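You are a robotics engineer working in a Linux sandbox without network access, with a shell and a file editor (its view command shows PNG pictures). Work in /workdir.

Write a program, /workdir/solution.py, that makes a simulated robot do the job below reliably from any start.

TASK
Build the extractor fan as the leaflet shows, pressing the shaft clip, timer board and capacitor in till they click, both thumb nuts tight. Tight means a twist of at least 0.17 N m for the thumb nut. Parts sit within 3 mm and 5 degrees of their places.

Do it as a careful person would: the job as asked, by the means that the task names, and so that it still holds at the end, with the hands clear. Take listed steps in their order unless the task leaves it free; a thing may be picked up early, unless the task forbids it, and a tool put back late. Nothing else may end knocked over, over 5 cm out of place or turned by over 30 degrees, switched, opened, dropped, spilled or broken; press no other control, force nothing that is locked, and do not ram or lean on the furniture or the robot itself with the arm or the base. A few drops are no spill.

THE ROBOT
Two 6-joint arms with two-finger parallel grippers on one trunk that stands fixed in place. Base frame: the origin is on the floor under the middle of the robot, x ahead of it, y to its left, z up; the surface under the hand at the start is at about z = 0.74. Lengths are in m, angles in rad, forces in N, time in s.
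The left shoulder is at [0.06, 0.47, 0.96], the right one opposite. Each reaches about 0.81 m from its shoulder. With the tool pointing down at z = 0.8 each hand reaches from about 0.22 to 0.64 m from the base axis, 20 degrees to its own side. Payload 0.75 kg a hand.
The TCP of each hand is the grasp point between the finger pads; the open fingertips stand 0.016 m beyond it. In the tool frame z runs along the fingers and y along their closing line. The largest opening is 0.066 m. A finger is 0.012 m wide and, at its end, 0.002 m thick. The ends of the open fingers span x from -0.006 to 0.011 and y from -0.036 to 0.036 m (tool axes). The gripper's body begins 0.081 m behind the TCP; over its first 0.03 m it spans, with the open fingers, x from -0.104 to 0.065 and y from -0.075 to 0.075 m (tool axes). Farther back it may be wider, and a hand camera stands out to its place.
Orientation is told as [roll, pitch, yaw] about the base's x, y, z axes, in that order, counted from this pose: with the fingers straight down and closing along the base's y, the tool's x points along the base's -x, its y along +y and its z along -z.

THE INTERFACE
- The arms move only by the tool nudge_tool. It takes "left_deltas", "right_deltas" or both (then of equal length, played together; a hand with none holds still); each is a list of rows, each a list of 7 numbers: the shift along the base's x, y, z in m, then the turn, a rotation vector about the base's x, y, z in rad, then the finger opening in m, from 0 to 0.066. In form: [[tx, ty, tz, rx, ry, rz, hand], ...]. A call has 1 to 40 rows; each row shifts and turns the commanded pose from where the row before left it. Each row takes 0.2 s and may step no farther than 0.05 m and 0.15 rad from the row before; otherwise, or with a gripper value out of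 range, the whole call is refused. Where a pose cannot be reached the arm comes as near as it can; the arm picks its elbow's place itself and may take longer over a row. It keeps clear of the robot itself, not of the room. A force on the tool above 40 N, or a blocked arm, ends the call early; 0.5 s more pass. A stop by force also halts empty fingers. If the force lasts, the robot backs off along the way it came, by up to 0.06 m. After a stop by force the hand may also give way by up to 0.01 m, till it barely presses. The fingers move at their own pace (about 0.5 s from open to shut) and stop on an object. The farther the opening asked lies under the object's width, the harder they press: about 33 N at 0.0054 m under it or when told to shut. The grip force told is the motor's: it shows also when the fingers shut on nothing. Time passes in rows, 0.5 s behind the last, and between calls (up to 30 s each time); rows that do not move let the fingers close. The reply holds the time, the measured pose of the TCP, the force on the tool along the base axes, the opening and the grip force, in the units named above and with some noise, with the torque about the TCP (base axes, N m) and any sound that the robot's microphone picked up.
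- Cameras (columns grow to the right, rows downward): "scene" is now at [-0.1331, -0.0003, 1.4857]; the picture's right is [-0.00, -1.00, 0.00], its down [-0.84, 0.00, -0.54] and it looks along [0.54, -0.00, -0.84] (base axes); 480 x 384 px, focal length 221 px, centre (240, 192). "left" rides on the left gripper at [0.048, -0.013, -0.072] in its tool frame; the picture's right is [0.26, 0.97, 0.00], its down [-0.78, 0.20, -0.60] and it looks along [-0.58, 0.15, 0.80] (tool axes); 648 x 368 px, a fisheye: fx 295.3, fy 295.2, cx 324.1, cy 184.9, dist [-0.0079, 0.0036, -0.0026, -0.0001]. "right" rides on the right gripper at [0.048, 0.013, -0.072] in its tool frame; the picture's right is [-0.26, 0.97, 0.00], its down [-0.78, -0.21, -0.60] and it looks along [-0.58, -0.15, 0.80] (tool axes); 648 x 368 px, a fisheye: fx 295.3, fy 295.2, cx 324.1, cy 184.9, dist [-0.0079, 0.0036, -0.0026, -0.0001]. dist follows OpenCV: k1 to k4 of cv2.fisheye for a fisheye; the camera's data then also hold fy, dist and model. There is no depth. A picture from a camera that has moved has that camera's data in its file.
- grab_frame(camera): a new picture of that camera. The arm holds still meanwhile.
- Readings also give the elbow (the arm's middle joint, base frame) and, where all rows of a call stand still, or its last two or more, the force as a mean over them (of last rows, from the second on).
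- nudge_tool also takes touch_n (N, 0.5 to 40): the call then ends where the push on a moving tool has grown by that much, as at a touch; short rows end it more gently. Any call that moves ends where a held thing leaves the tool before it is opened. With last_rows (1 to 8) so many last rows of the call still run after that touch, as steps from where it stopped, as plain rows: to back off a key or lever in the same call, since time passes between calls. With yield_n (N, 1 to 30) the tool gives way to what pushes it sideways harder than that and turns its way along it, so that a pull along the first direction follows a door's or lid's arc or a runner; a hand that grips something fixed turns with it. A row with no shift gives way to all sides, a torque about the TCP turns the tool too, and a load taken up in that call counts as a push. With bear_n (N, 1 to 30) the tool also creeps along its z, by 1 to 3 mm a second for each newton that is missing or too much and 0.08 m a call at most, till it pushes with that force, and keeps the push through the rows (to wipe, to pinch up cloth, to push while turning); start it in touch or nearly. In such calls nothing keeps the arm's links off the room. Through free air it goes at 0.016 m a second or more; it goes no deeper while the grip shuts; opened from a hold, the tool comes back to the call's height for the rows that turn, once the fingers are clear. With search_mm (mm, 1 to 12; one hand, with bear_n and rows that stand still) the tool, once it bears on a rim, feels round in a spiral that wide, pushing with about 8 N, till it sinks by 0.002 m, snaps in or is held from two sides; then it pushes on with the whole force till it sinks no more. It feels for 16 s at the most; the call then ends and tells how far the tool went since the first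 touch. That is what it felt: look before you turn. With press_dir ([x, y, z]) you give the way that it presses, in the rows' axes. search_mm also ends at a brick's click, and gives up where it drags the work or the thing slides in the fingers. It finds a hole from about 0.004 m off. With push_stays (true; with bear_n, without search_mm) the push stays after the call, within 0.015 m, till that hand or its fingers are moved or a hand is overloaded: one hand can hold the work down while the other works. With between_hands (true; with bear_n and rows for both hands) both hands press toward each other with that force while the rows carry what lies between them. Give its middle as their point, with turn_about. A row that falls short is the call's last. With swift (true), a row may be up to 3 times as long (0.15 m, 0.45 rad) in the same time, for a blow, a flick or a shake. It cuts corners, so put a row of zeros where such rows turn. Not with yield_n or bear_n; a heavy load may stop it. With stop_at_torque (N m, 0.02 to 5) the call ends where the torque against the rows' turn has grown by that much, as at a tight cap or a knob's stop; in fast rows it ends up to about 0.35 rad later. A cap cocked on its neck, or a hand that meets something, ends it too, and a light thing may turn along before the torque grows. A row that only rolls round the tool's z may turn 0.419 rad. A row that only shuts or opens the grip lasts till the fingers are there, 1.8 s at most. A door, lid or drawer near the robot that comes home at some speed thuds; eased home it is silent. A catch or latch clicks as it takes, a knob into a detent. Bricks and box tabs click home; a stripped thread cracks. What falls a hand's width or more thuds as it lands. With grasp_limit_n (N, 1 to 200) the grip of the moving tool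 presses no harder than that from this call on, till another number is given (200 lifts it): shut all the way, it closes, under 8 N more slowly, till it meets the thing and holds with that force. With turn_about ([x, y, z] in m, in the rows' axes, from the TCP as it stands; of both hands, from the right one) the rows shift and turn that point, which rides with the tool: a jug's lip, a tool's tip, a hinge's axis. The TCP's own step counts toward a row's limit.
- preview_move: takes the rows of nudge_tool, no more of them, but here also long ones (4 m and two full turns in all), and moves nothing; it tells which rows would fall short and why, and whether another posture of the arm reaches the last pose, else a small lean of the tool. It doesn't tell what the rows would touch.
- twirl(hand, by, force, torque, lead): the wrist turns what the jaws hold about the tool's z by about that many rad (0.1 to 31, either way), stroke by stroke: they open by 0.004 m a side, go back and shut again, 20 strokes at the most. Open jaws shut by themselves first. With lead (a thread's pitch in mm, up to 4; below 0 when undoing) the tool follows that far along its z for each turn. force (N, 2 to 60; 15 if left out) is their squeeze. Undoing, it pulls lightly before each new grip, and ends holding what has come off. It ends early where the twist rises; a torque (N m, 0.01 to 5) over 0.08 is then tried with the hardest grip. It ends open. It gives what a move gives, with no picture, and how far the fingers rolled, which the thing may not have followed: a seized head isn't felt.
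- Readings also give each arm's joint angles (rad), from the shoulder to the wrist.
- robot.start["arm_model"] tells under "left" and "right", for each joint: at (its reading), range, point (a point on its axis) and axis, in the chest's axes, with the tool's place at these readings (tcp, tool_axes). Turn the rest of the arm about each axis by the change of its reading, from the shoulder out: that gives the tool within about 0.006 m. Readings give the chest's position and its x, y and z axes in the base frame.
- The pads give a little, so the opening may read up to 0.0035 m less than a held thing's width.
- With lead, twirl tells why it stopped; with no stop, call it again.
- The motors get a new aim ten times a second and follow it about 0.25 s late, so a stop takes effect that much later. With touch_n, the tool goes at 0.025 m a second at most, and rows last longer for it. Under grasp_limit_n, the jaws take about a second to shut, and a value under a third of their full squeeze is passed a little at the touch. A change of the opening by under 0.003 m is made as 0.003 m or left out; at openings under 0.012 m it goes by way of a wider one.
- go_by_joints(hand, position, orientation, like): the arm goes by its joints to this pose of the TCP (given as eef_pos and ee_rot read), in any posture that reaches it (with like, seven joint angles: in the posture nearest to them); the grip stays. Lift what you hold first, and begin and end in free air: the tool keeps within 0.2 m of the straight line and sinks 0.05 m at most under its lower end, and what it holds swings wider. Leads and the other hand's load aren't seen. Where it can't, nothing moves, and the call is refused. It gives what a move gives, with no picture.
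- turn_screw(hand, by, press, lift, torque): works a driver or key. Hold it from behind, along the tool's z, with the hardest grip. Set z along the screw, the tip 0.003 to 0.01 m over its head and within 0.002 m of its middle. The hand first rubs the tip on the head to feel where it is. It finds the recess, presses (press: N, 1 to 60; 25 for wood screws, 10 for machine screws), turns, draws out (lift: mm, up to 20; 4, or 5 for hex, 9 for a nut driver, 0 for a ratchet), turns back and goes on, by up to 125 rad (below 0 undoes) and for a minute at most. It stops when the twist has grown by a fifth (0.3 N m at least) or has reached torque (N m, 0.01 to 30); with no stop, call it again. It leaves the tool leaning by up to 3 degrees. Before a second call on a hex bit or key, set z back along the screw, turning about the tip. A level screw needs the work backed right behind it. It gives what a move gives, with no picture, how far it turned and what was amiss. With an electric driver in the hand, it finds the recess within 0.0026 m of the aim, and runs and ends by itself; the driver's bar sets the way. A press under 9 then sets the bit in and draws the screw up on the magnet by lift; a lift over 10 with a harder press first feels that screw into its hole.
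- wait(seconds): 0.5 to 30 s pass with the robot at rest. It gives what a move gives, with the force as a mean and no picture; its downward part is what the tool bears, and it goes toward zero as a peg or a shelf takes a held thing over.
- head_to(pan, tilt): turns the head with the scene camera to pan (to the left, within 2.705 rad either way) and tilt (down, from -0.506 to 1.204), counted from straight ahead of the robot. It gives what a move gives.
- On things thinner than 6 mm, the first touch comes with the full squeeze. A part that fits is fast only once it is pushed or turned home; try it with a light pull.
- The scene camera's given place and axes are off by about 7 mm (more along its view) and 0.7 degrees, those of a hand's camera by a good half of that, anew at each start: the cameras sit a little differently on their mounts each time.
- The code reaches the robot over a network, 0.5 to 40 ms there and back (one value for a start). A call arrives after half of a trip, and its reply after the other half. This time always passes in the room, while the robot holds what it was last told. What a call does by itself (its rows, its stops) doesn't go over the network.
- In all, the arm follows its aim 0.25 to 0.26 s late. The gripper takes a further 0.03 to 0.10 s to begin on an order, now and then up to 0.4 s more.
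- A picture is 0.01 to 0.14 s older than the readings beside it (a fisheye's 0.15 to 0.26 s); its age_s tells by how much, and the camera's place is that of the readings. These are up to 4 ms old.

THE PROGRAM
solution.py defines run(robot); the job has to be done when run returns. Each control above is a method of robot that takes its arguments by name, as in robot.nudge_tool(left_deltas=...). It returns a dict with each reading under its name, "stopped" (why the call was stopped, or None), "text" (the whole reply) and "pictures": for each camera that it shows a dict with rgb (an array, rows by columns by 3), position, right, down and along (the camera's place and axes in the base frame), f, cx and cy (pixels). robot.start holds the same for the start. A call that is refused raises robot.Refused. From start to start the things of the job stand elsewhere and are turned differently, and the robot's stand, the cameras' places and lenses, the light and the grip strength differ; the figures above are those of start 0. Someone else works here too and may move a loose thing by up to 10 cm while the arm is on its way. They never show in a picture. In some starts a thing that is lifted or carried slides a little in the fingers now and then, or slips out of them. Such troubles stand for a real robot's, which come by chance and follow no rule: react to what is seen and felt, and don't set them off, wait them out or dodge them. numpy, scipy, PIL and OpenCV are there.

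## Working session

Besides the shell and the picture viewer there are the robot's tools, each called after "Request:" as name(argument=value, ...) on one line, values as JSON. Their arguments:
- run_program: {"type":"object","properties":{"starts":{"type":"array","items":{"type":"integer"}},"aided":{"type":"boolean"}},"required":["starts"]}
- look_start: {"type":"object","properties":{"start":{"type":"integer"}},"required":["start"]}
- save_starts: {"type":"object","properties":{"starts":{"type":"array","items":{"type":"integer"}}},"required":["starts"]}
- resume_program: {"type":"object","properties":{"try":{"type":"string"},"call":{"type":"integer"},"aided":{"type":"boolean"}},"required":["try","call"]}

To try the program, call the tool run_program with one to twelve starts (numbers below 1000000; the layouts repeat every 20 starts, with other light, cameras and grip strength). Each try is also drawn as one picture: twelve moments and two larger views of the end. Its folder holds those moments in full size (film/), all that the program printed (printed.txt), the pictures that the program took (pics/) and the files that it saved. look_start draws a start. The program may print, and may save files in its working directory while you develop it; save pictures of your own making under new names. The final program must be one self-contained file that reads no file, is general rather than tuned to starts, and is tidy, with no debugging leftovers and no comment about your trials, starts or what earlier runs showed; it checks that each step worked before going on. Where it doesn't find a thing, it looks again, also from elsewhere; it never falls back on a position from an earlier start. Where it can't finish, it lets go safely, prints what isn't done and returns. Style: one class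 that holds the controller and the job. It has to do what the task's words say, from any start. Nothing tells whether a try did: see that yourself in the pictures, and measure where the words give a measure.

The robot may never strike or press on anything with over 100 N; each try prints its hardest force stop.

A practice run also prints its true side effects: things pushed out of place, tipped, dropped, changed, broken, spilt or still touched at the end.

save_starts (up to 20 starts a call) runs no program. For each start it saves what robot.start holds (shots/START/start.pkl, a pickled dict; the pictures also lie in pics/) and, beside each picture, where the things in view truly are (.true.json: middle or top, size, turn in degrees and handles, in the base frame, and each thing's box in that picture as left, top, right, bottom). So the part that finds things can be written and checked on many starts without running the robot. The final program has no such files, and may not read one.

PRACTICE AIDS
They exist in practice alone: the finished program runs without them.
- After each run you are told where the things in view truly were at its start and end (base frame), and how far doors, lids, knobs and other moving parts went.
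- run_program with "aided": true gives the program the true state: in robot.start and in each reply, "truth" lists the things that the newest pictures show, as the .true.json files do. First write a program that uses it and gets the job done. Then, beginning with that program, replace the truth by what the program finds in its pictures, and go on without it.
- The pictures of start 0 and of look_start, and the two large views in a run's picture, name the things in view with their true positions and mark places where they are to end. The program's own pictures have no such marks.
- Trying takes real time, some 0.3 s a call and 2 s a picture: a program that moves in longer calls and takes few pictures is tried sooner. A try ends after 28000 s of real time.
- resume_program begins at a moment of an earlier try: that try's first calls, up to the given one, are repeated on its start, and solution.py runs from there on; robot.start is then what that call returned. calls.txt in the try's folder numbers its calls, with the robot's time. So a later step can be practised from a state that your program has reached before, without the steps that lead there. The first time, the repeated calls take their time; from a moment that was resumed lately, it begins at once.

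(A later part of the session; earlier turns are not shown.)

```bash
cd /workdir && cat src/d_robot.py && cat src/e_handle.py && cat build.py && cat dev/full.py && cat dev/e73.py
```

```text
class FanBuilder:
    """Drives both arms, keeps track of the parts and builds the fan."""

    class Failed(Exception):
        """A step did not work."""

    class Lost(Failed):
        """The named thing is not where it should be."""

    def __init__(self, robot):
        self.robot = robot
        self.reading = dict(robot.start)
        self.chain = {hand: self.read_chain(hand) for hand in HANDS}
        self.zero = {hand: np.zeros(6) for hand in HANDS}
        self.mount = {hand: self.read_mount(hand) for hand in HANDS}
        self.mount_error = {hand: np.zeros(6) for hand in HANDS}
        self.aim = {hand: pose(self.read_pose(hand)[:3, 3]) @ TOOL_DOWN for hand in HANDS}
        self.opening = {hand: OPEN for hand in HANDS}
        self.lag = {hand: np.array([[0, -6, 2, 0, -20, 0], [5.5, 13, 7, 2.5, 2.5, 5]]).T / 1000 for hand in HANDS}
        self.lag_doubt = {hand: np.tile(np.diag([0.01, 0.003]) ** 2, (6, 1, 1)) for hand in HANDS}
        self.sightings = []
        self.housing_moves = 0
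        self.clicked = False
        self.where = {}
        self.fitted = []
        self.tipped = {"capacitor"}
        self.turned = dict.fromkeys(NUTS, 0.0)
        self.twists = {name: [0.0] for name in NUTS}
        self.held = dict.fromkeys(HANDS)
        self.taken = dict.fromkeys(HANDS)
        self.source = dict.fromkeys(HANDS)
#INIT

    # ------------------------------------------------------------ kinematics

    def read_chain(self, hand):
        arm = self.reading["arm_model"][hand]
        chest = np.eye(4)
        chest[:3, :3] = np.transpose(self.reading["chest axes"])
        chest[:3, 3] = np.multiply(self.reading["chest position"], 1000)
        tool = pose(np.multiply(arm["tcp"], 1000), Rotation.from_matrix(np.transpose(arm["tool_axes"])).as_rotvec())
        axes = np.array(arm["axis"])[JOINTS] @ chest[:3, :3].T
        return {"at": np.array(arm["at"])[JOINTS], "range": np.array(arm["range"])[JOINTS], "tool": chest @ tool,
                "points": apply(chest, np.array(arm["point"])[JOINTS] * 1000),
                "axes": axes / norm(axes, axis=1)[:, None]}

    def read_pose(self, hand):
        turn = Rotation.from_euler("xyz", self.reading[hand + "_ee_rot"]).as_rotvec()
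        return pose(np.multiply(self.reading[hand + "_eef_pos"], 1000), turn) @ TOOL_DOWN

    def read_mount(self, hand):
        picture = self.reading["pictures"][hand]
        turn = Rotation.from_matrix(np.transpose([picture[key] for key in ("right", "down", "along")])).as_rotvec()
        return inv(self.read_pose(hand)) @ pose(np.multiply(picture["position"], 1000), turn)

    def forward(self, hand, joints):
        """The tool pose at these joint angles, and its Jacobian."""
        chain = self.chain[hand]
        moved, points, axes = np.eye(4), np.empty((6, 3)), np.empty((6, 3))
        for i, angle in enumerate(joints - chain["at"]):
            points[i], axes[i] = apply(moved, chain["points"][i]), moved[:3, :3] @ chain["axes"][i]
            step = pose(turn=axes[i] * angle)
            step[:3, 3] = points[i] - step[:3, :3] @ points[i]
            moved = step @ moved
        tool = moved @ chain["tool"]
        return tool, np.vstack([np.cross(axes, tool[:3, 3] - points).T, axes.T])

    def solve(self, hand, target, joints):
        """Joint angles near the given ones for a tool pose, and by how much they miss it."""
        weights = np.array([1, 1, 1, 200, 200, 200])
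        low, high = self.chain[hand]["range"].T
        for _ in range(30):
            tool, jacobian = self.forward(hand, joints)
            miss = np.r_[target[:3, 3] - tool[:3, 3], cv2.Rodrigues(target[:3, :3] @ tool[:3, :3].T)[0][:, 0]] * weights
            if norm(miss) < 0.02:
                break
            jacobian = jacobian * weights[:, None]
            step = np.linalg.solve(jacobian.T @ jacobian + 20 * np.eye(6), jacobian.T @ miss)
            joints = np.clip(joints + step * min(1, 0.4 / np.abs(step).max()), low + 0.01, high - 0.01)
        return joints, norm(miss)

    def joints(self, hand):
        """The joint angles as the motors tell them."""
        return self.solve(hand, self.read_pose(hand), np.array(self.reading[hand + "_joint angles"])[JOINTS])[0]

    def tool(self, hand):
        """Where the tool truly is."""
        return self.forward(hand, self.joints(hand) + self.zero[hand])[0]

    def width(self, hand):
        return self.reading[hand + "_width"] * 1000

    # ------------------------------------------------------------ motion

    def call(self, control, **arguments):
        try:
            reply = getattr(self.robot, control)(**arguments)
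        except self.robot.Refused as refusal:
            raise self.Failed(f"{control} was refused: {refusal}") from refusal
        self.reading.update(reply)
        self.clicked |= any(text.startswith("heard") and "snap" in text for text in reply["text"].split("\n"))
        return reply

    def resync(self, hand):
        """Takes up the commanded pose again after the robot has changed it by itself."""
        self.aim[hand] = self.forward(hand, self.joints(hand) + self.lag[hand][:, 0])[0]
        self.lag_doubt[hand][:, 0, 0] += 0.02 ** 2

    def send(self, hand, aims, **options):
        """Commands these poses one after the other; tells whether all of them were played."""
        rows, last = [], self.aim[hand]
        for aim in aims:
            shift, turn = (aim[:3, 3] - last[:3, 3]) / 1000, turn_of(aim @ inv(last))
            pieces = int(max(norm(shift) / 0.049, norm(turn) / 0.148)) + 1
            rows += [[*map(float, np.r_[shift, turn] / pieces), self.opening[hand] / 1000]] * pieces
            last = aim
        self.aim[hand] = last
        rows += [[0.0] * 6 + [self.opening[hand] / 1000]] * 2
        for first in range(0, len(rows), 40):
            reply = self.call("nudge_tool", **{hand + "_deltas": rows[first:first + 40]}, **options)
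            if reply["stopped"] or "out of reach" in reply["text"]:
                for each in HANDS:
                    self.resync(each)
                if self.held[hand] and "left the tool" in str(reply["stopped"]):
                    self.lose(hand)
                return False
        return True

    def drive(self, hand, course, loads=None, learn=True):
        """Follows true joint angles, leading each joint by its sag and friction and by the load it is to exert."""
        start = last = self.joints(hand) + self.zero[hand]
        side, aims = np.zeros(6), []
        for i, joints in enumerate(course):
            side = np.clip(side + (joints - last) / 0.0012, -1, 1)
            asked = joints - self.zero[hand] + self.lag[hand][:, 0] + self.lag[hand][:, 1] * side
            if loads is not None:
                asked = asked + self.forward(hand, joints)[1].T @ loads[i] / STIFFNESS
            aims.append(self.forward(hand, asked)[0])
            last = joints
        done = self.send(hand, aims)
        if done and learn:
            self.learn_lag(hand, asked, side, self.joints(hand) + self.zero[hand] - start)
        return done

    def learn_lag(self, hand, asked, side, travel):
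        """A Kalman step on each joint's sag and friction."""
        behind = asked - self.joints(hand)
        for i in range(6):
            doubt = self.lag_doubt[hand][i]
            doubt += np.diag([0.0007 ** 2 + (0.012 * norm(travel[:3])) ** 2, 0.0003 ** 2])
            way = side[i] if abs(side[i]) == 1 else np.sign(travel[i]) * (abs(travel[i]) > 0.004)
            if way:
                row = np.array([1, way])
                gain = doubt @ row / (row @ doubt @ row + 0.002 ** 2)
                self.lag[hand][i] += gain * (behind[i] - row @ self.lag[hand][i])
                self.lag[hand][i, 1] = np.clip(self.lag[hand][i, 1], 0.001, 0.04)
                doubt -= np.outer(gain, row @ doubt)

    def course(self, hand, targets):
        joints, course = self.joints(hand) + self.zero[hand], []
        for target in targets:
            joints = self.solve(hand, target, joints)[0]
            course.append(joints)
        return course

    def move(self, hand, target, pace=25.0, learn=True):
        """A straight move at so many mm a row."""
        return self.drive(hand, self.course(hand, straight(self.tool(hand), target, pace)), learn=learn)

    def settle(self, hand, target, slack=0.5, tries=6, point=(0, 0, TIP)):
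        """Corrects till the given point of the tool is within slack of where the target pose puts it."""
        for _ in range(tries):
            tool = self.tool(hand)
            miss = apply(target, point) - apply(tool, point)
            if norm(miss * (1, 1, 0.6)) < slack and norm(turn_of(target @ inv(tool))) < 0.012 + 0.01 * slack:
                return True
            self.move(hand, target)
        return False

    def travel(self, hand, target, gap=25.0):
        """Goes up, across by the joints and down to the target, clear of everything known."""
        heights, skin = widened(self.heights(), 14), np.vstack([finger_skin(self.opening[hand])[::3], HAND_SKIN])
        if self.held[hand]:
            name, hold = self.held[hand]
            skin = np.vstack([skin, apply(hold, footprint(name))])
        for _ in range(3):
            start = self.tool(hand)
            begin, end = postures(hand, np.array([within_reach(hand, start), within_reach(hand, target)]))[0]
            count = int(max(norm(target[:3, 3] - start[:3, 3]) / 30, np.abs(end - begin).max() / 0.11)) + 2
            across = [self.forward(hand, joints)[0] for joints in np.linspace(begin, end, count)]
            level = max(tool[2, 3] + gap - headroom(heights, apply(tool, skin)) for tool in across)
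            across = [within_reach(hand, raised(tool, max(level, z) - tool[2, 3]))
                      for tool, z in zip(across, np.linspace(start[2, 3], target[2, 3], count))]
            if self.drive(hand, self.course(hand, straight(start, across[0], 15) + across[1:]
                                            + straight(across[-1], target, 15))):
                return
        raise self.Failed("the arm did not get through")

    def press(self, hand, target, force, rows=3, before=0.0):
        """Aims at the target and bears down on what is in the way, from one force to another."""
        joints = self.course(hand, [target])[0]
        loads = [np.array([0, 0, -f, 0, 0, 0]) for f in np.linspace(before, force, rows + 1)[1:]]
        return self.drive(hand, [joints] * rows, loads, learn=False)

    def grip(self, hand, opening, force=None):
        self.opening[hand] = float(np.clip(opening, 0, OPEN))
        self.send(hand, [self.aim[hand]], **({} if force is None else {"grasp_limit_n": force}))
        return self.width(hand)

    # ------------------------------------------------------------ seeing and calibrating

    def look(self, hand):
        picture = self.call("grab_frame", camera=hand)["pictures"][hand]
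        view = {"hand": hand, "rgb": picture["rgb"], "features": features(picture["rgb"]), "joints": self.joints(hand),
                "lens": (picture["f"], picture["fy"], picture["cx"], picture["cy"], *picture["dist"]),
                "fingers": fingers(self.width(hand)), "width": self.width(hand)}
        view["tints"], view["shown"] = tints(self.locate_view(view))
        return view

    def camera(self, hand, joints, zero, error):
        tool = self.forward(hand, joints + zero)[0]
        return tool, tool @ pose(error[:3]) @ self.mount[hand] @ pose(turn=error[3:])

    def locate_view(self, view):
        hand = view["hand"]
        view["tool"], view["camera"] = self.camera(hand, view["joints"], self.zero[hand], self.mount_error[hand])
        return view

    def sight_housing(self, view, sigma, tries):
        """Measures the camera against the housing and keeps that for the calibration."""
        axes = pose(self.where["housing"][:3, 3] + (0, 0, 50))
        found = fit(view, SHAPES["housing"], self.where["housing"], sigma, axes, tries=tries)
        if found["match"] < 0.5 or found["found"] < 70:
            return
        spread = inv(found["information"] * 2 + np.diag([0.01] * 3 + [100] * 3))
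        spread += np.diag([0.15] * 3 + [0.001] * 3) ** 2
        self.sightings.append({"hand": view["hand"], "joints": view["joints"], "stand": self.housing_moves,
                               "seen": inv(view["camera"]) @ found["place"], "root": np.linalg.cholesky(inv(spread)).T})
        self.calibrate()

    def calibrate(self):
        """Finds the joints' zeros, the cameras' seats and the housing's places that fit all sightings."""
        stands = sorted({s["stand"] for s in self.sightings})
        spread = np.tile([0.02, 0.006, 0.006, 0.035, 0.03, 0.04, 2.5, 2.5, 2.5, 0.006, 0.006, 0.006], 2)
        guess = [np.r_[self.zero[hand], self.mount_error[hand]] for hand in HANDS]
        for stand in stands:
            s = next(s for s in self.sightings if s["stand"] == stand)
            hand = s["hand"]
            place = self.camera(hand, s["joints"], self.zero[hand], self.mount_error[hand])[1] @ s["seen"]
            guess.append([place[0, 3], place[1, 3], yaw_of(place)])

        def misses(x):
            out = [x[:24] / spread]
            for s in self.sightings:
                own = x[12 * HANDS.index(s["hand"]):][:12]
                seen = self.camera(s["hand"], s["joints"], own[:6], own[6:])[1] @ s["seen"]
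                true = flat(*x[24 + 3 * stands.index(s["stand"]):][:3])
                shift = apply(seen, (0, 0, 50)) - apply(true, (0, 0, 50))
                out.append(s["root"] @ np.r_[shift, cv2.Rodrigues(seen[:3, :3] @ true[:3, :3].T)[0][:, 0]])
            return np.concatenate(out)

        scale = np.r_[spread, [5, 5, 0.05] * len(stands)]
        x = least_squares(misses, np.concatenate(guess), x_scale=scale, loss="soft_l1", f_scale=2, max_nfev=15).x
        for i, hand in enumerate(HANDS):
            self.zero[hand], self.mount_error[hand] = x[12 * i:12 * i + 6], x[12 * i + 6:12 * i + 12]
        self.put("housing", flat(*x[-3:]))
        return norm(misses(x)[24:].reshape(-1, 6), axis=1)

    def weed_sightings(self):
        """Drops the sightings that don't agree with the others."""
        while self.sightings:
            errors = self.calibrate()
            worst = self.sightings[errors.argmax()]
            alike = sum(s["hand"] == worst["hand"] and s["stand"] == worst["stand"] for s in self.sightings)
            if errors.max() < 7 or alike < 4:
                self.note("calibrated", errors, *[np.r_[self.zero[h] * 1000, self.mount_error[h][:3]] for h in HANDS])
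                return
            del self.sightings[errors.argmax()]


    # ------------------------------------------------------------ keeping track

    def blockers(self, view, *without):
        if "cover" in without and "cover" in self.fitted:
            without = set(without) | {"housing", *self.fitted} - set(NUTS)
        things = [(place, SHAPES[kind_of(name)]["solids"]) for name, place in self.where.items()
< truncated 27 characters >ot in without and norm(place[:2, 3] - view["camera"][:2, 3]) < 350]
        held = self.held[view["hand"]]
        if held and held[0] not in without:
            things.append((view["tool"] @ held[1], SHAPES[kind_of(held[0])]["solids"]))
        return things

    def seat(self, name):
        """Where a part belongs; one that goes onto another goes where the top of that was seen."""
        point = np.array(SEATS[name][0], float)
        point[2] -= min(self.turned.get(name, 0) * PITCH / (2 * np.pi), THREAD)
        base = {"impeller": "motor", "clip": "impeller", "filter": "ring"}.get(name)
        if base in self.fitted:
            point[:2] = apply(inv(self.where["housing"]) @ self.where[base], (0, 0, footprint(base)[:, 2].max()))[:2]
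        return self.where["housing"] @ pose(point)

    def put(self, name, place):
        """Notes where a part is; what is fitted goes along with the housing."""
        if name == "housing" and name in self.where:
            for other in self.fitted:
                self.where[other] = place @ inv(self.where[name]) @ self.where[other]
        self.where[name] = place

    def spot(self, view, name, sigma, least=0.4):
        """Measures a part that lies near its known place; tells whether it is there."""
        found = self.match(view, name, self.where[name], sigma)
        self.note("spot", name, found)
        if found["match"] > least:
            self.put(name, found["place"])
        return found["match"] > least

    def spot_housing(self, view, sigma):
        """Measures the housing, by its cover once that is on; tells whether it is there."""
        if "cover" not in self.fitted:
            return self.spot(view, "housing", sigma)
        before = self.where["cover"]
        seen = self.spot(view, "cover", sigma)
        change, self.where["cover"] = self.where["cover"] @ inv(before), before
        self.put("housing", change @ self.where["housing"])
        return seen

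    def lose(self, hand):
        """Notes that a part has left the hand."""
        name, hold = self.held[hand]
        self.where[name], self.held[hand] = flat(*(self.tool(hand) @ hold)[:2, 3]), None
        if kind_of(name) in ROLLING:
            self.tipped.add(name)
        raise self.Lost(name)

    def fit_hold(self, view, hold, sigma, tries=600):
        """Measures the part in the fingers, near a supposed hold."""
        name, tool = self.held[view["hand"]][0], view["tool"]
        pads = tool @ pose((2, 0, 9))
        found = fit(view, self.shape(name), tool @ hold, sigma, pads, self.blockers(view, name), tries)
        return {**found, "hold": inv(tool) @ found["place"]}

    def check_hold(self, hand, view):
        """Measures how the part lies in the fingers: about as it was taken, unless two pictures show that it slid."""
        name = self.held[hand][0]
        width, play = HANDLING[kind_of(name)][0], np.array(PLAY.get(name, FIRM), float)
        found = self.fit_hold(view, self.taken[hand], play)
        slid = self.fit_hold(view, self.taken[hand], play + SLIDE, 3000)
        self.note("hold", name, found, "slid", slid)
        if slid["match"] > max(0.5, found["match"] + 0.15) and slid["found"] > 1.2 * found["found"] + 4:
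            self.move(hand, within_reach(hand, raised(view["tool"], 30)), 8)
            view = self.look(hand)
            found, slid = (self.fit_hold(view, hold, play) for hold in (self.taken[hand], slid["hold"]))
            self.note("hold again", name, found, "slid", slid)
            if slid["match"] > max(0.45, found["match"] + 0.1) and slid["found"] > 1.15 * found["found"] + 2:
                found, self.taken[hand] = slid, slid["hold"]
                self.note("SLID", name)
        if self.width(hand) < width / 3 and (width > 5 or found["match"] < 0.4):
            self.lose(hand)
        if found["match"] > 0.3:
            self.held[hand] = name, found["hold"]

    # ------------------------------------------------------------ handling

    def park(self, hand):
        target = tool_at((300, 540 if hand == "left" else -540, 960), 0)
        if norm(self.tool(hand)[:3, 3] - target[:3, 3]) > 40:
            self.travel(hand, target)

    def load(self, hand):
        return self.reading[hand + "_mean force"][2]

    def gap(self, hand, target):
        return self.tool(hand)[2, 3] - target[2, 3]

    def lower(self, hand, target, force=5.0, step=4.0):
        """Goes down toward the target till something bears that force; tells how far above it the tool stays."""
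        free, gaps = self.load(hand), [np.inf, np.inf, self.gap(hand, target)]
        while gaps[-1] > 0.3 and gaps[-3] - gaps[-1] > 0.3 and self.load(hand) - free < force:
            self.move(hand, raised(target, max(gaps[-1] - step, -1)), 1.5, learn=False)
            gaps.append(self.gap(hand, target))
            self.note("lower", self.tool(hand)[:3, 3] - target[:3, 3], self.reading[hand + "_mean force"])
        return gaps[-1]

    def bear(self, hand, target, force):
        """Presses down ever harder, following what gives way, till a click; tells how far above the target it ends."""
        level, gap = 0.0, self.gap(hand, target)
        for _ in range(12):
            if self.clicked or gap < -4:
                break
            before, level, last = level, min(level + 6, force), gap
            self.press(hand, raised(target, gap), level, 3, before)
            gap = self.gap(hand, target)
            self.note("bear", level, self.tool(hand)[:3, 3] - target[:3, 3], self.reading[hand + "_mean force"])
            if before == force and last - gap < 0.3:
                break
        if level:
            self.press(hand, self.tool(hand), 1, 2, level)
        return gap

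    def pick(self, hand, name, grip):
        """Takes a part, looking at it on the way, and lifts it a little; one that lies askew is squared up gently."""
        tool = self.options(hand, name, self.where[name], self.maps(name), [grip])[1][0]
        hold = inv(tool) @ self.where[name]
        rise = apply(self.where[name], footprint(name))[:, 2].max() + 6 - apply(tool, (7, 0, TIP))[2]
        slant = 1.3 if name in STANDING else 0.3
        view = self.look_from(hand, within_reach(hand, raised(tool, rise + 18)))
        if not self.spot(view, name, (6, 6, 1, slant, slant, 4)):
            raise self.Lost(name)
        self.opening[hand] = min(OPEN, grip[1] + 14)
        self.settle(hand, raised(self.where[name] @ inv(hold), rise), 1.0, 3)
        if not self.spot(self.look(hand), name, (1.5, 1.5, 1, 0.3, 0.3, 1), 0.3):
            raise self.Lost(name)
        tool = self.where[name] @ inv(hold)
        self.move(hand, raised(tool, 3), 6)
        self.settle(hand, tool, 0.6, 4)
        if 0.3 < abs(hold[1, 2]) < 0.95:
            self.grip(hand, 0, 7)
        if 0.3 < abs(hold[1, 2]) < 0.6:
            hold = pose((2, 0, 10), np.cross(hold[:3, 2], hold[:3, 2] * (1.1, 0, 1.1))) @ pose((-2, 0, -10)) @ hold
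        self.grip(hand, 0, HANDLING[kind_of(name)][2])
        self.source[hand] = self.tool(hand)
        offset = twist_of(inv(self.source[hand]) @ tool) * (1, 0, 1, 0, 1, 0)
        self.taken[hand] = pose(offset[:3], offset[3:]) @ hold
        self.held[hand] = name, self.taken[hand]
        del self.where[name]
        self.note("grip", name, self.width(hand), self.reading[hand + "_finger_force"], twist_of(inv(tool) @ self.tool(hand)))
        self.move(hand, within_reach(hand, raised(self.tool(hand), 30)), 6)
        self.check_hold(hand, self.look(hand))

    def let_go(self, hand, room=9.0):
        self.grip(hand, self.width(hand) + room)
        self.move(hand, within_reach(hand, raised(self.tool(hand), 35)), 8)

    def release(self, hand):
        name, hold = self.held[hand]
        self.where[name], self.held[hand] = self.tool(hand) @ hold, None
        self.let_go(hand)

    def actual_grasp(self, hand):
        return inv(self.held[hand][1]), self.width(hand), 0.0

    def posed(self, hand, place):
        """The best of the like places for the part in the hand; None if the hand gets at none of them."""
        name, hold = self.held[hand]
        cost, tool = self.options(hand, name, place, margins(self.heights() - LEEWAY), [self.actual_grasp(hand)], 8.0)
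        if np.isfinite(cost[0]):
            return tool[0] @ hold
        self.note("no clear pose", name)
        return place if name in STANDING else None

    def set_down(self, hand, place=None):
        """Puts the held part on the table: at this place if the hand gets there, else at a free one or at its last."""
        name = self.held[hand][0]
        place = None if place is None else self.posed(hand, place)
        if place is None:
            rest = self.best_rest(name, self.heights(), [self.actual_grasp(hand)], [hand])
            place = None if rest is None else self.posed(hand, rest)
        if place is None:
            self.put_back(hand)
            raise self.Lost(name)
        self.travel(hand, within_reach(hand, raised(place, 24) @ inv(self.held[hand][1])))
        self.check_hold(hand, self.look(hand))
        tool = place @ inv(self.held[hand][1])
        self.settle(hand, raised(tool, 4), 1.0, 3)
        self.lower(hand, raised(tool, -3), 7 if name == "housing" else 3, 3)
        self.release(hand)
        self.where[name] = place

    def put_back(self, hand):
        """Returns the held part to where it was taken."""
        tool = self.source[hand]
        self.travel(hand, within_reach(hand, raised(tool, 40)))
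        self.settle(hand, raised(tool, 25), 0.6, 4)
        self.lower(hand, raised(tool, -2), 7 if self.held[hand][0] == "housing" else 3, 3)
        self.release(hand)

    def make_way(self, name):
        """Moves a neighbour aside if no hand gets at the part otherwise."""
        place = self.where[name]
        if np.isfinite(self.rate(name, place, self.maps(name)).min()):
            return
        for other in sorted(self.where, key=lambda n: norm(self.where[n][:2, 3] - place[:2, 3])):
            if other not in (name, "housing", "holder", *STANDING, *self.fitted) \
                    and np.isfinite(self.rate(name, place, self.maps(name, other)).min()):
                return self.put_aside(other, flat(*place[:2, 3]), [drum(170, 0, 5)])

    def put_aside(self, name, place, solids):
        """Moves a part off the ground that these solids cover."""
        rest = self.best_rest(name, np.maximum(self.heights(name), relief([(place, solids)])))
        if rest is None:
            raise self.Failed(f"there is no room to put the {name} aside")
        self.set_down(self.bring(name, rest, False), rest)

    def bring(self, name, goal, seated):
        """Takes a part, regrasping it as needed, till a hand holds it in a way fit for the goal; gives that hand."""
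        for _ in range(8):
            if name in self.tipped and name not in MARKS:
                self.inspect(name)
            self.make_way(name)
            hand, grip, place, final = self.route(name, goal, seated)
            if final and name == "cover" and seated:
                self.preview_seat(hand, grip)
            self.pick(hand, name, grip)
            if final and self.posed(hand, goal) is not None:
                return hand
            self.set_down(hand, None if final else place)
        raise self.Failed(f"the {name} could not be brought near")
"""python3 build.py [final | dev/eX.py [runs/RUN/stateN.pkl]]"""
import sys,glob,re,base64,zlib
src=''.join(open(f).read() for f in sorted(glob.glob('src/*.py'))).replace('#INIT\n','')
open('core.py','w').write(src)
if sys.argv[1:]==['final']:
    src=re.sub(r'^ *self\.note\(.*\n','',src,flags=re.M).rstrip('\n')+'\n\n\ndef run(robot):\n    FanBuilder(robot).build()\n'
    src=re.sub(r'\n{4,}','\n\n\n',src)
elif len(sys.argv)>1:
    src=src+open('dev/hooks.py').read()+open(sys.argv[1]).read()
    src+='\nSTATE=%r\n'%(base64.b64encode(zlib.compress(open(sys.argv[2],'rb').read())) if len(sys.argv)>2 else None)
open('solution.py','w').write(src); compile(src,'solution.py','exec')
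def experiment(b):
    """whole job with truth logging where available"""
    persist=b.persist
    def p(step,*a):
        b.log('=====',step.__name__,*a); b.state(f'state{b.n}.pkl')
        try: persist(step,*a)
        except b.Failed as e: b.log('FAILED',e); raise
        if a: true_rel(b,a[0])
        if a and a[0]=='filter':
            for n in ('mount','flap','motor','impeller','clip','board','capacitor','ring'): true_rel(b,n)
        if step.__name__=='find_parts' and b.truth:
            T={}
            for v in b.views:
                b.truth=v['truth']
                for n in b.where:
                    if b.tr(kind_of(n)): T[n]=min([(round(norm(apply(b.where[n],footprint(n).mean(0))[:2]-c[:2]))) for c,_,_ in b.tr(kind_of(n))]+[T.get(n,999)])
            b.log('errors',T)
    b.persist=p
    b.build()
def nut_state(b,name):
    for cam in ('left','right'):
        r=b.robot.grab_frame(camera=cam); b.n+=1; b.truth=r.get('truth',[])
        if b.tr('nut') and b.tr('housing'):
            for c,yaw,tilt in b.tr('nut'):
                p=apply(inv(b.true_place('housing')),c)
                if norm(p[:2]-SEATS[name][0][:2])<5: return p,round(yaw-b.tr('housing')[0][1]),b.tr('housing')[0][1]
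def watch(b):
    def note(*w):
        _note(b,*w)
        if w[0]=='turn' and (w[2]>36.9 or w[2]<1.2): b.log('   true',nut_state(b,w[1]))
        if w[0]=='brace': b.log('   true0',[nut_state(b,n) for n in NUTS])
    b.note=note
def tw(b,h,k=4): 
    R=[b.call('wait',seconds=0.5) for _ in range(k)]
    return np.mean([r[h+'_torque'][2] for r in R]),np.mean([r[h+'_mean force'] for r in R],0)
def sweep(b,h,n,point,spins,idle):
    b.settle(h,upright(h,point,spins[0]),0.4,5); b.grip(h,0,200); b.log('grip',b.width(h),tw(b,h)[0]-idle,nut_state(b,n))
    for a,c in zip(spins[:-1],spins[1:]):
        b.roll(h,point,a,c); t,f=tw(b,h); d=b.tool(h)[:3,3]-point
        b.log('spin',c,'twist %.3f'%(t-idle),f,b.width(h),d,(nut_state(b,n) or [0])[1:])
        if norm(d[:2])>4.5: break
    b.grip(h,ROUND_NUT); return c
def experiment(b):
    screw,sight,P=b.screw,b.sight_nut,[]
    def s(h,n): P.append(sight(h,n)); return P[-1]
    def sc(h,n):
        b.log('true0',nut_state(b,n)); screw(h,n); b.log('true1',nut_state(b,n))
        T=np.array(b.twists[n]); k=np.argmax(T>0.225) if T.max()>0.225 else len(T)
        if ((T[:k]>0.11).sum()>=4):
            b.log('SOFT',h,n); point=P[-1]
            b.grip(h,ROUND_NUT); b.move(h,raised(b.tool(h),9),3)
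            b.roll(h,point+9*UP,wrap(heading_of(b.tool(h))-bearing(h,point)),-1.0,True); idle=tw(b,h,10)[0]
            c=sweep(b,h,n,point,np.r_[-1.0+0.2*np.arange(13),1.4-0.12*np.arange(1,27)],idle)
    b.sight_nut,b.screw=s,sc
    b.persist(b.find_parts); b.persist(b.place_housing); b.persist(b.install,'cover')
    for n in NUTS:
        b.log('===== fasten',n); b.state(f'state{b.n}.pkl'); b.persist(b.fasten,n); true_rel(b,n)
```

```bash
cd /workdir; cat t93.py; cat t94.py; cat nuts.py
```

```text
import re,sys,glob
for r in sorted(glob.glob('runs/'+sys.argv[1]+'_*')):
  L=open(f'{r}/out.txt').read()
  for k in (1,2):
    T=[(float(a),float(b),float(w)) for a,b,w in re.findall(r'turn nut %d (\S+) \S+ (\S+) (\S+)'%k,L)]
    print(r[5:],k,' '.join('%.1f:%d'%(a,round(b*100)) for a,b,w in T if a>37.2))
import re,sys,glob,subprocess
rows={tuple(l.split()[:2]):l.split()[3] for l in subprocess.run('python3 nuts.py '+' '.join(sys.argv[1:]),shell=True,capture_output=True,text=True).stdout.splitlines()}
for pre in sys.argv[1:]:
 for r in sorted(glob.glob(f'runs/{pre}_*')):
  L=open(f'{r}/out.txt').read()
  E=[(m[0],int(m[4])) for m in re.findall(r'TRUE nut (\d) \[ *(\S+) +(\S+) +(\S+) *\] (\S+)',L) if abs(float(m[1])-75)<3 and abs(float(m[2])-60)<3]
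  C=re.findall(r'TRUE cover (\[.*?\] \S+ \S+)',L)
  if len(E)>1: print(r[5:],rows.get((r[5:],'1')),rows.get((r[5:],'2')),'nut1 loosened by',(E[-1][1]-E[0][1]+180)%360-180,C[-1:] )
"python3 nt.py PREFIX... : true turn of each nut beyond a whole number of turns"
import sys,pickle,glob,re,numpy as np
from core import *
for pre in sys.argv[1:]:
  for r in sorted(glob.glob(f'runs/{pre}_*')):
    V=pickle.load(open(r+'/views.pkl','rb'))['views']
    for f in sorted(glob.glob(r+'/views[23].pkl')): V+=pickle.load(open(f,'rb'))
    L=open(r+'/out.txt').read()
    for k,st in enumerate(STUDS):
        ys=[]
        for v in V:
            H=[t for t in v['truth'] if t['name']=='fan housing']
            if not H: continue
            h=np.array(H[0]['centre'])*1000; T=flat(h[0],h[1],np.radians(H[0]['yaw']))@pose((0,-11.5,0))
            for t in v['truth']:
                c=apply(inv(T),np.array(t['centre'])*1000)
                if t['name']=='thumb nut' and norm(c[:2]-st)<3 and 83<c[2]<87: ys.append(t['yaw']-H[0]['yaw'])
        E=[m for m in re.findall(r'TRUE nut %d \[ *(\S+) +(\S+) +(\S+) *\] (\S+)'%(k+1),L) if abs(float(m[0])-st[0])<3 and abs(float(m[1])-st[1])<3]
        tw=[(float(a),float(b)) for a,b in re.findall(r'turn nut %d (\S+) \S+ (\S+)'%(k+1),L)]
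        if ys and E:
            base=np.mean([b for a,b in tw if a<36])
            print(r[5:],k+1,'turn',round((ys[0]-float(E[-1][3])+90)%360-90),'z',E[-1][2],'base %.2f'%base,sorted(b for a,b in tw)[-3:],tw[-1][0])
```

```bash
cd /workdir && python3 t93.py 053 | cut -c1-220; python3 t94.py 045 048 053 | cut -c1-200; python3 nuts.py 053 | cut -c1-200
```

```text
053_start1002 1 37.3:3 37.6:4 37.9:18 38.0:20 38.2:5 38.4:15 38.5:29
053_start1002 2 37.3:3 37.6:7 37.9:8 38.2:23 38.4:21 38.5:21 38.6:8 38.8:21 39.0:5 39.1:20 39.2:8 39.4:23 39.5:3 39.7:22 39.9:21 40.0:4
053_start1006 1 37.3:2 37.6:3 37.9:23 38.0:33
053_start1006 2 37.3:4 37.6:25 37.8:25 37.9:21 38.0:-1 38.2:30
053_start1009 1 37.3:3 37.6:21 37.8:27 37.9:31
053_start1009 2 37.3:6 37.6:5 37.9:17 38.0:23 38.2:30
053_start1010 1 37.3:9 37.6:9 37.9:15 38.0:11 38.2:1 38.4:14 38.5:12 38.6:29
053_start1010 2 37.3:4 37.6:7 37.9:19 38.0:28
053_start1014 1 37.3:5 37.6:5 37.9:20 38.0:26 38.2:18 38.4:2 38.5:18 38.6:-13 38.8:20 39.0:8 39.1:11 39.2:13 39.4:14 39.5:0 39.7:20 39.9:6 40.0:3 40.1:11 40.3:27 40.5:-17 40.6:18 40.8:24 40.9:17
053_start1014 2 37.3:5 37.6:3 37.9:4 38.2:14 38.4:14 38.5:13 38.6:19 38.8:21 39.0:22 39.1:22 39.2:22 39.4:25 39.5:21 39.6:18
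053_start120 1 37.3:9 37.6:29
053_start120 2 37.3:-4 37.6:2 37.9:7 38.2:9 38.5:11 38.8:16 39.0:16 39.1:18 39.2:23 39.4:21 39.5:25 39.6:25
053_start129 1 37.3:8 37.6:15 37.8:29
053_start129 2 37.3:1 37.6:17 37.8:17 37.9:34
053_start136 1 37.3:14 37.5:25 37.6:32
053_start136 2 37.3:3 37.6:6 37.9:18 38.0:27 38.2:32
045_start120 12 97 nut1 loosened by 1 ['[ 0.53  0.74 67.  ] 180 0']
045_start123 14 13 nut1 loosened by 1 ['[-0.6  -0.15 67.  ] 180 0']
045_start126 12 11 nut1 loosened by -1 ['[-0.19  0.5  66.  ] -180 0']
045_start127 71 13 nut1 loosened by -1 ['[-0.25  0.1  66.  ] 179 0']
045_start131 9 16 nut1 loosened by 6 ['[ 0.73 -0.56 66.  ] 0 0']
045_start132 14 12 nut1 loosened by 3 ['[ 1.08  0.37 66.  ] 180 0']
045_start133 9 17 nut1 loosened by -2 ['[ 0.61 -0.19 66.  ] 0 0']
045_start136 14 86 nut1 loosened by 1 ['[ 0.14  0.32 67.  ] 180 0']
045_start137 15 9 nut1 loosened by 0 ['[ 0.62  0.47 66.  ] 0 0']
045_start138 127 156 nut1 loosened by 0 ['[ 1.43 -0.12 66.  ] 0 0']
045_start139 12 14 nut1 loosened by 0 ['[ 1.11  0.37 66.  ] 0 0']
048_start1000 8 10 nut1 loosened by 5 ['[ 0.75 -0.56 66.  ] 180 0']
048_start1001 7 13 nut1 loosened by -2 ['[ 0.96 -0.54 66.  ] 180 0']
048_start1002 8 93 nut1 loosened by 1 ['[ 1.09  0.78 66.  ] 0 0']
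048_start1003 13 13 nut1 loosened by -1 ['[-0.35 -1.03 66.  ] 180 0']
048_start1004 14 11 nut1 loosened by 4 ['[-0.11  0.32 67.  ] 180 0']
048_start1005 28 17 nut1 loosened by 1 ['[ 0.47  0.33 66.  ] 180 0']
048_start1006 6 88 nut1 loosened by 7 ['[ 0.25  0.1  66.  ] 180 0']
048_start1008 -72 8 nut1 loosened by 2 ['[ 0.45  0.11 66.  ] 0 0']
048_start1009 11 84 nut1 loosened by 5 ['[ 0.19  0.5  66.  ] 180 0']
048_start1010 89 26 nut1 loosened by 3 ['[ 0.51  0.7  66.  ] 0 0']
048_start1014 87 9 nut1 loosened by 4 ['[ 0.42 -0.49 67.  ] -1 0']
048_start1015 12 12 nut1 loosened by 0 ['[-0.09 -1.03 67.  ] 0 0']
053_start1002 -5 10 nut1 loosened by 4 []
053_start1006 -3 -2 nut1 loosened by 5 []
053_start1009 1 26 nut1 loosened by 5 []
053_start1010 -7 8 nut1 loosened by -3 []
053_start1014 12 97 nut1 loosened by 3 []
053_start120 -5 96 nut1 loosened by -7 []
053_start129 1 -3 nut1 loosened by 5 []
053_start136 -1 13 nut1 loosened by 5 []
053_start1002 1 turn -5 z 79. base 0.01 [0.18, 0.2, 0.29] 38.5
053_start1002 2 turn 10 z 79. base 0.02 [0.22, 0.23, 0.23] 40.0
053_start1006 1 turn -3 z 79. base 0.03 [0.07, 0.23, 0.33] 38.05
053_start1006 2 turn -2 z 79. base 0.02 [0.25, 0.25, 0.3] 38.2
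053_start1009 1 turn 1 z 79. base 0.02 [0.21, 0.27, 0.31] 37.9
053_start1009 2 turn 26 z 79. base 0.03 [0.17, 0.23, 0.3] 38.2
053_start1010 1 turn -7 z 79. base 0.03 [0.14, 0.15, 0.29] 38.65
053_start1010 2 turn 8 z 79. base 0.04 [0.09, 0.19, 0.28] 38.05
053_start1014 1 turn 12 z 79. base 0.02 [0.24, 0.26, 0.27] 40.9
053_start1014 2 turn 97 z 79. base 0.01 [0.22, 0.22, 0.25] 39.6
053_start120 1 turn -5 z 79. base 0.03 [0.07, 0.09, 0.29] 37.6
053_start120 2 turn 96 z 79. base 0.00 [0.23, 0.25, 0.25] 39.6
053_start129 1 turn 1 z 79. base 0.02 [0.08, 0.15, 0.29] 37.75
053_start129 2 turn -3 z 79. base 0.03 [0.17, 0.17, 0.34] 37.9
053_start136 1 turn -1 z 79. base 0.02 [0.14, 0.25, 0.32] 37.6
053_start136 2 turn 13 z 79. base 0.03 [0.18, 0.27, 0.32] 38.2
```

```bash
cd /workdir && ls runs | tail -50 | tr '\n' ' '; python3 nuts.py 049 050 051 052 2>&1 | cut -c1-200; grep -h "true[01]" runs/053_*/out.txt | cut -c1-150 | head -40
```

```text
040_start130 040_start131 040_start135 041_start124 042_start124 043_start124 044_start131 045_start120 045_start123 045_start126 045_start127 045_start131 045_start132 045_start133 045_start134 045_start136 045_start137 045_start138 045_start139 046_start134 047_start134 048_start1000 048_start1001 048_start1002 048_start1003 048_start1004 048_start1005 048_start1006 048_start1008 048_start1009 048_start1010 048_start1014 048_start1015 049_start1002 049_start1006 050_start1006 051_start1008 052_start1006 053_start1002 053_start1006 053_start1009 053_start1010 053_start1014 053_start120 053_start129 053_start136 054_start1010 054_start1014 054_start120 054_start136 [238 434s] true0 (array([75. , 60.5, 84. ]), -78, 0.0)
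[368 703s] true1 (array([75. , 60.5, 79. ]), -74, 0.0)
[427 788s] true0 (array([-75. , -59.5,  84. ]), -43, 0.0)
[587 1093s] true1 (array([-74.77, -59.82,  79.  ]), -54, -1.0)
[860 1349s] true0 (array([-73.77, -59.8 ,  79.  ]), -57, -1.0)
[881 1379s] true1 (array([-75.54, -60.18,  79.  ]), -58, -2.0)
[253 476s] true0 (array([75.04, 59.72, 84.  ]), 265, -165.0)
[376 730s] true1 (array([75.3 , 60.69, 79.  ]), 268, -165.0)
[434 818s] true0 (array([-75.48, -59.44,  84.  ]), -9, -164.0)
[557 1079s] true1 (array([-74.23, -60.75,  79.  ]), -7, -165.0)
[261 483s] true0 (array([75.15, 60.82, 84.  ]), 190, -91.0)
[385 737s] true1 (array([75. , 59.5, 79. ]), 189, -90.0)
[445 824s] true0 (array([-73.75, -60.8 ,  84.  ]), 222, -91.0)
[565 1072s] true1 (array([-74.55, -60.15,  80.  ]), 197, -92.0)
[223 432s] true0 (array([75.01, 59.42, 84.  ]), 72, 30.0)
[353 698s] true1 (array([75.42, 58.87, 79.  ]), 79, 29.0)
[411 782s] true0 (array([-73.75, -59.67,  84.  ]), -207, 29.0)
[534 1036s] true1 (array([-74.62, -59.18,  79.  ]), 145, 29.0)
[217 420s] true0 (array([74.84, 59.2 , 84.  ]), -225, 91.0)
[369 715s] true1 (array([74.54, 60.47, 79.  ]), -223, 87.0)
[389 741s] true0 (array([75.59, 59.52, 79.  ]), -224, 87.0)
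[431 800s] true1 (array([74.21, 60.72, 79.  ]), -235, 81.0)
[451 827s] true0 (array([75.36, 59.88, 79.  ]), -236, 81.0)
[472 857s] true1 (array([74.85, 59.22, 79.  ]), -237, 80.0)
[539 950s] true0 None
[672 1213s] true1 (array([-74.8 , -59.57,  79.  ]), -98, 80.0)
[231 436s] true0 (array([75.04, 59.72, 84.  ]), 254, -165.0)
[349 683s] true1 (array([76.  , 59.46, 79.  ]), 259, -165.0)
[404 765s] true0 (array([-75.9 , -59.27,  84.  ]), 23, -165.0)
[530 1025s] true1 (array([-74.23, -60.75,  79.  ]), 287, -165.0)
[264 482s] true0 (array([75.52, 60.1 , 84.  ]), -95, -85.0)
[383 727s] true1 (array([74.59, 60.42, 79.  ]), 264, -86.0)
[440 810s] true0 (array([-75.2 , -60.43,  84.  ]), 206, -86.0)
[559 1056s] true1 (array([-75.13, -59.43,  81.  ]), 209, -86.0)
[270 516s] true0 (array([74.86, 60.55, 84.  ]), 81, -105.0)
[387 760s] true1 (array([75.12, 59.58, 79.  ]), 82, -105.0)
[445 844s] true0 None
[567 1094s] true1 (array([-75.21, -60.  ,  79.  ]), 117, -106.0)
```

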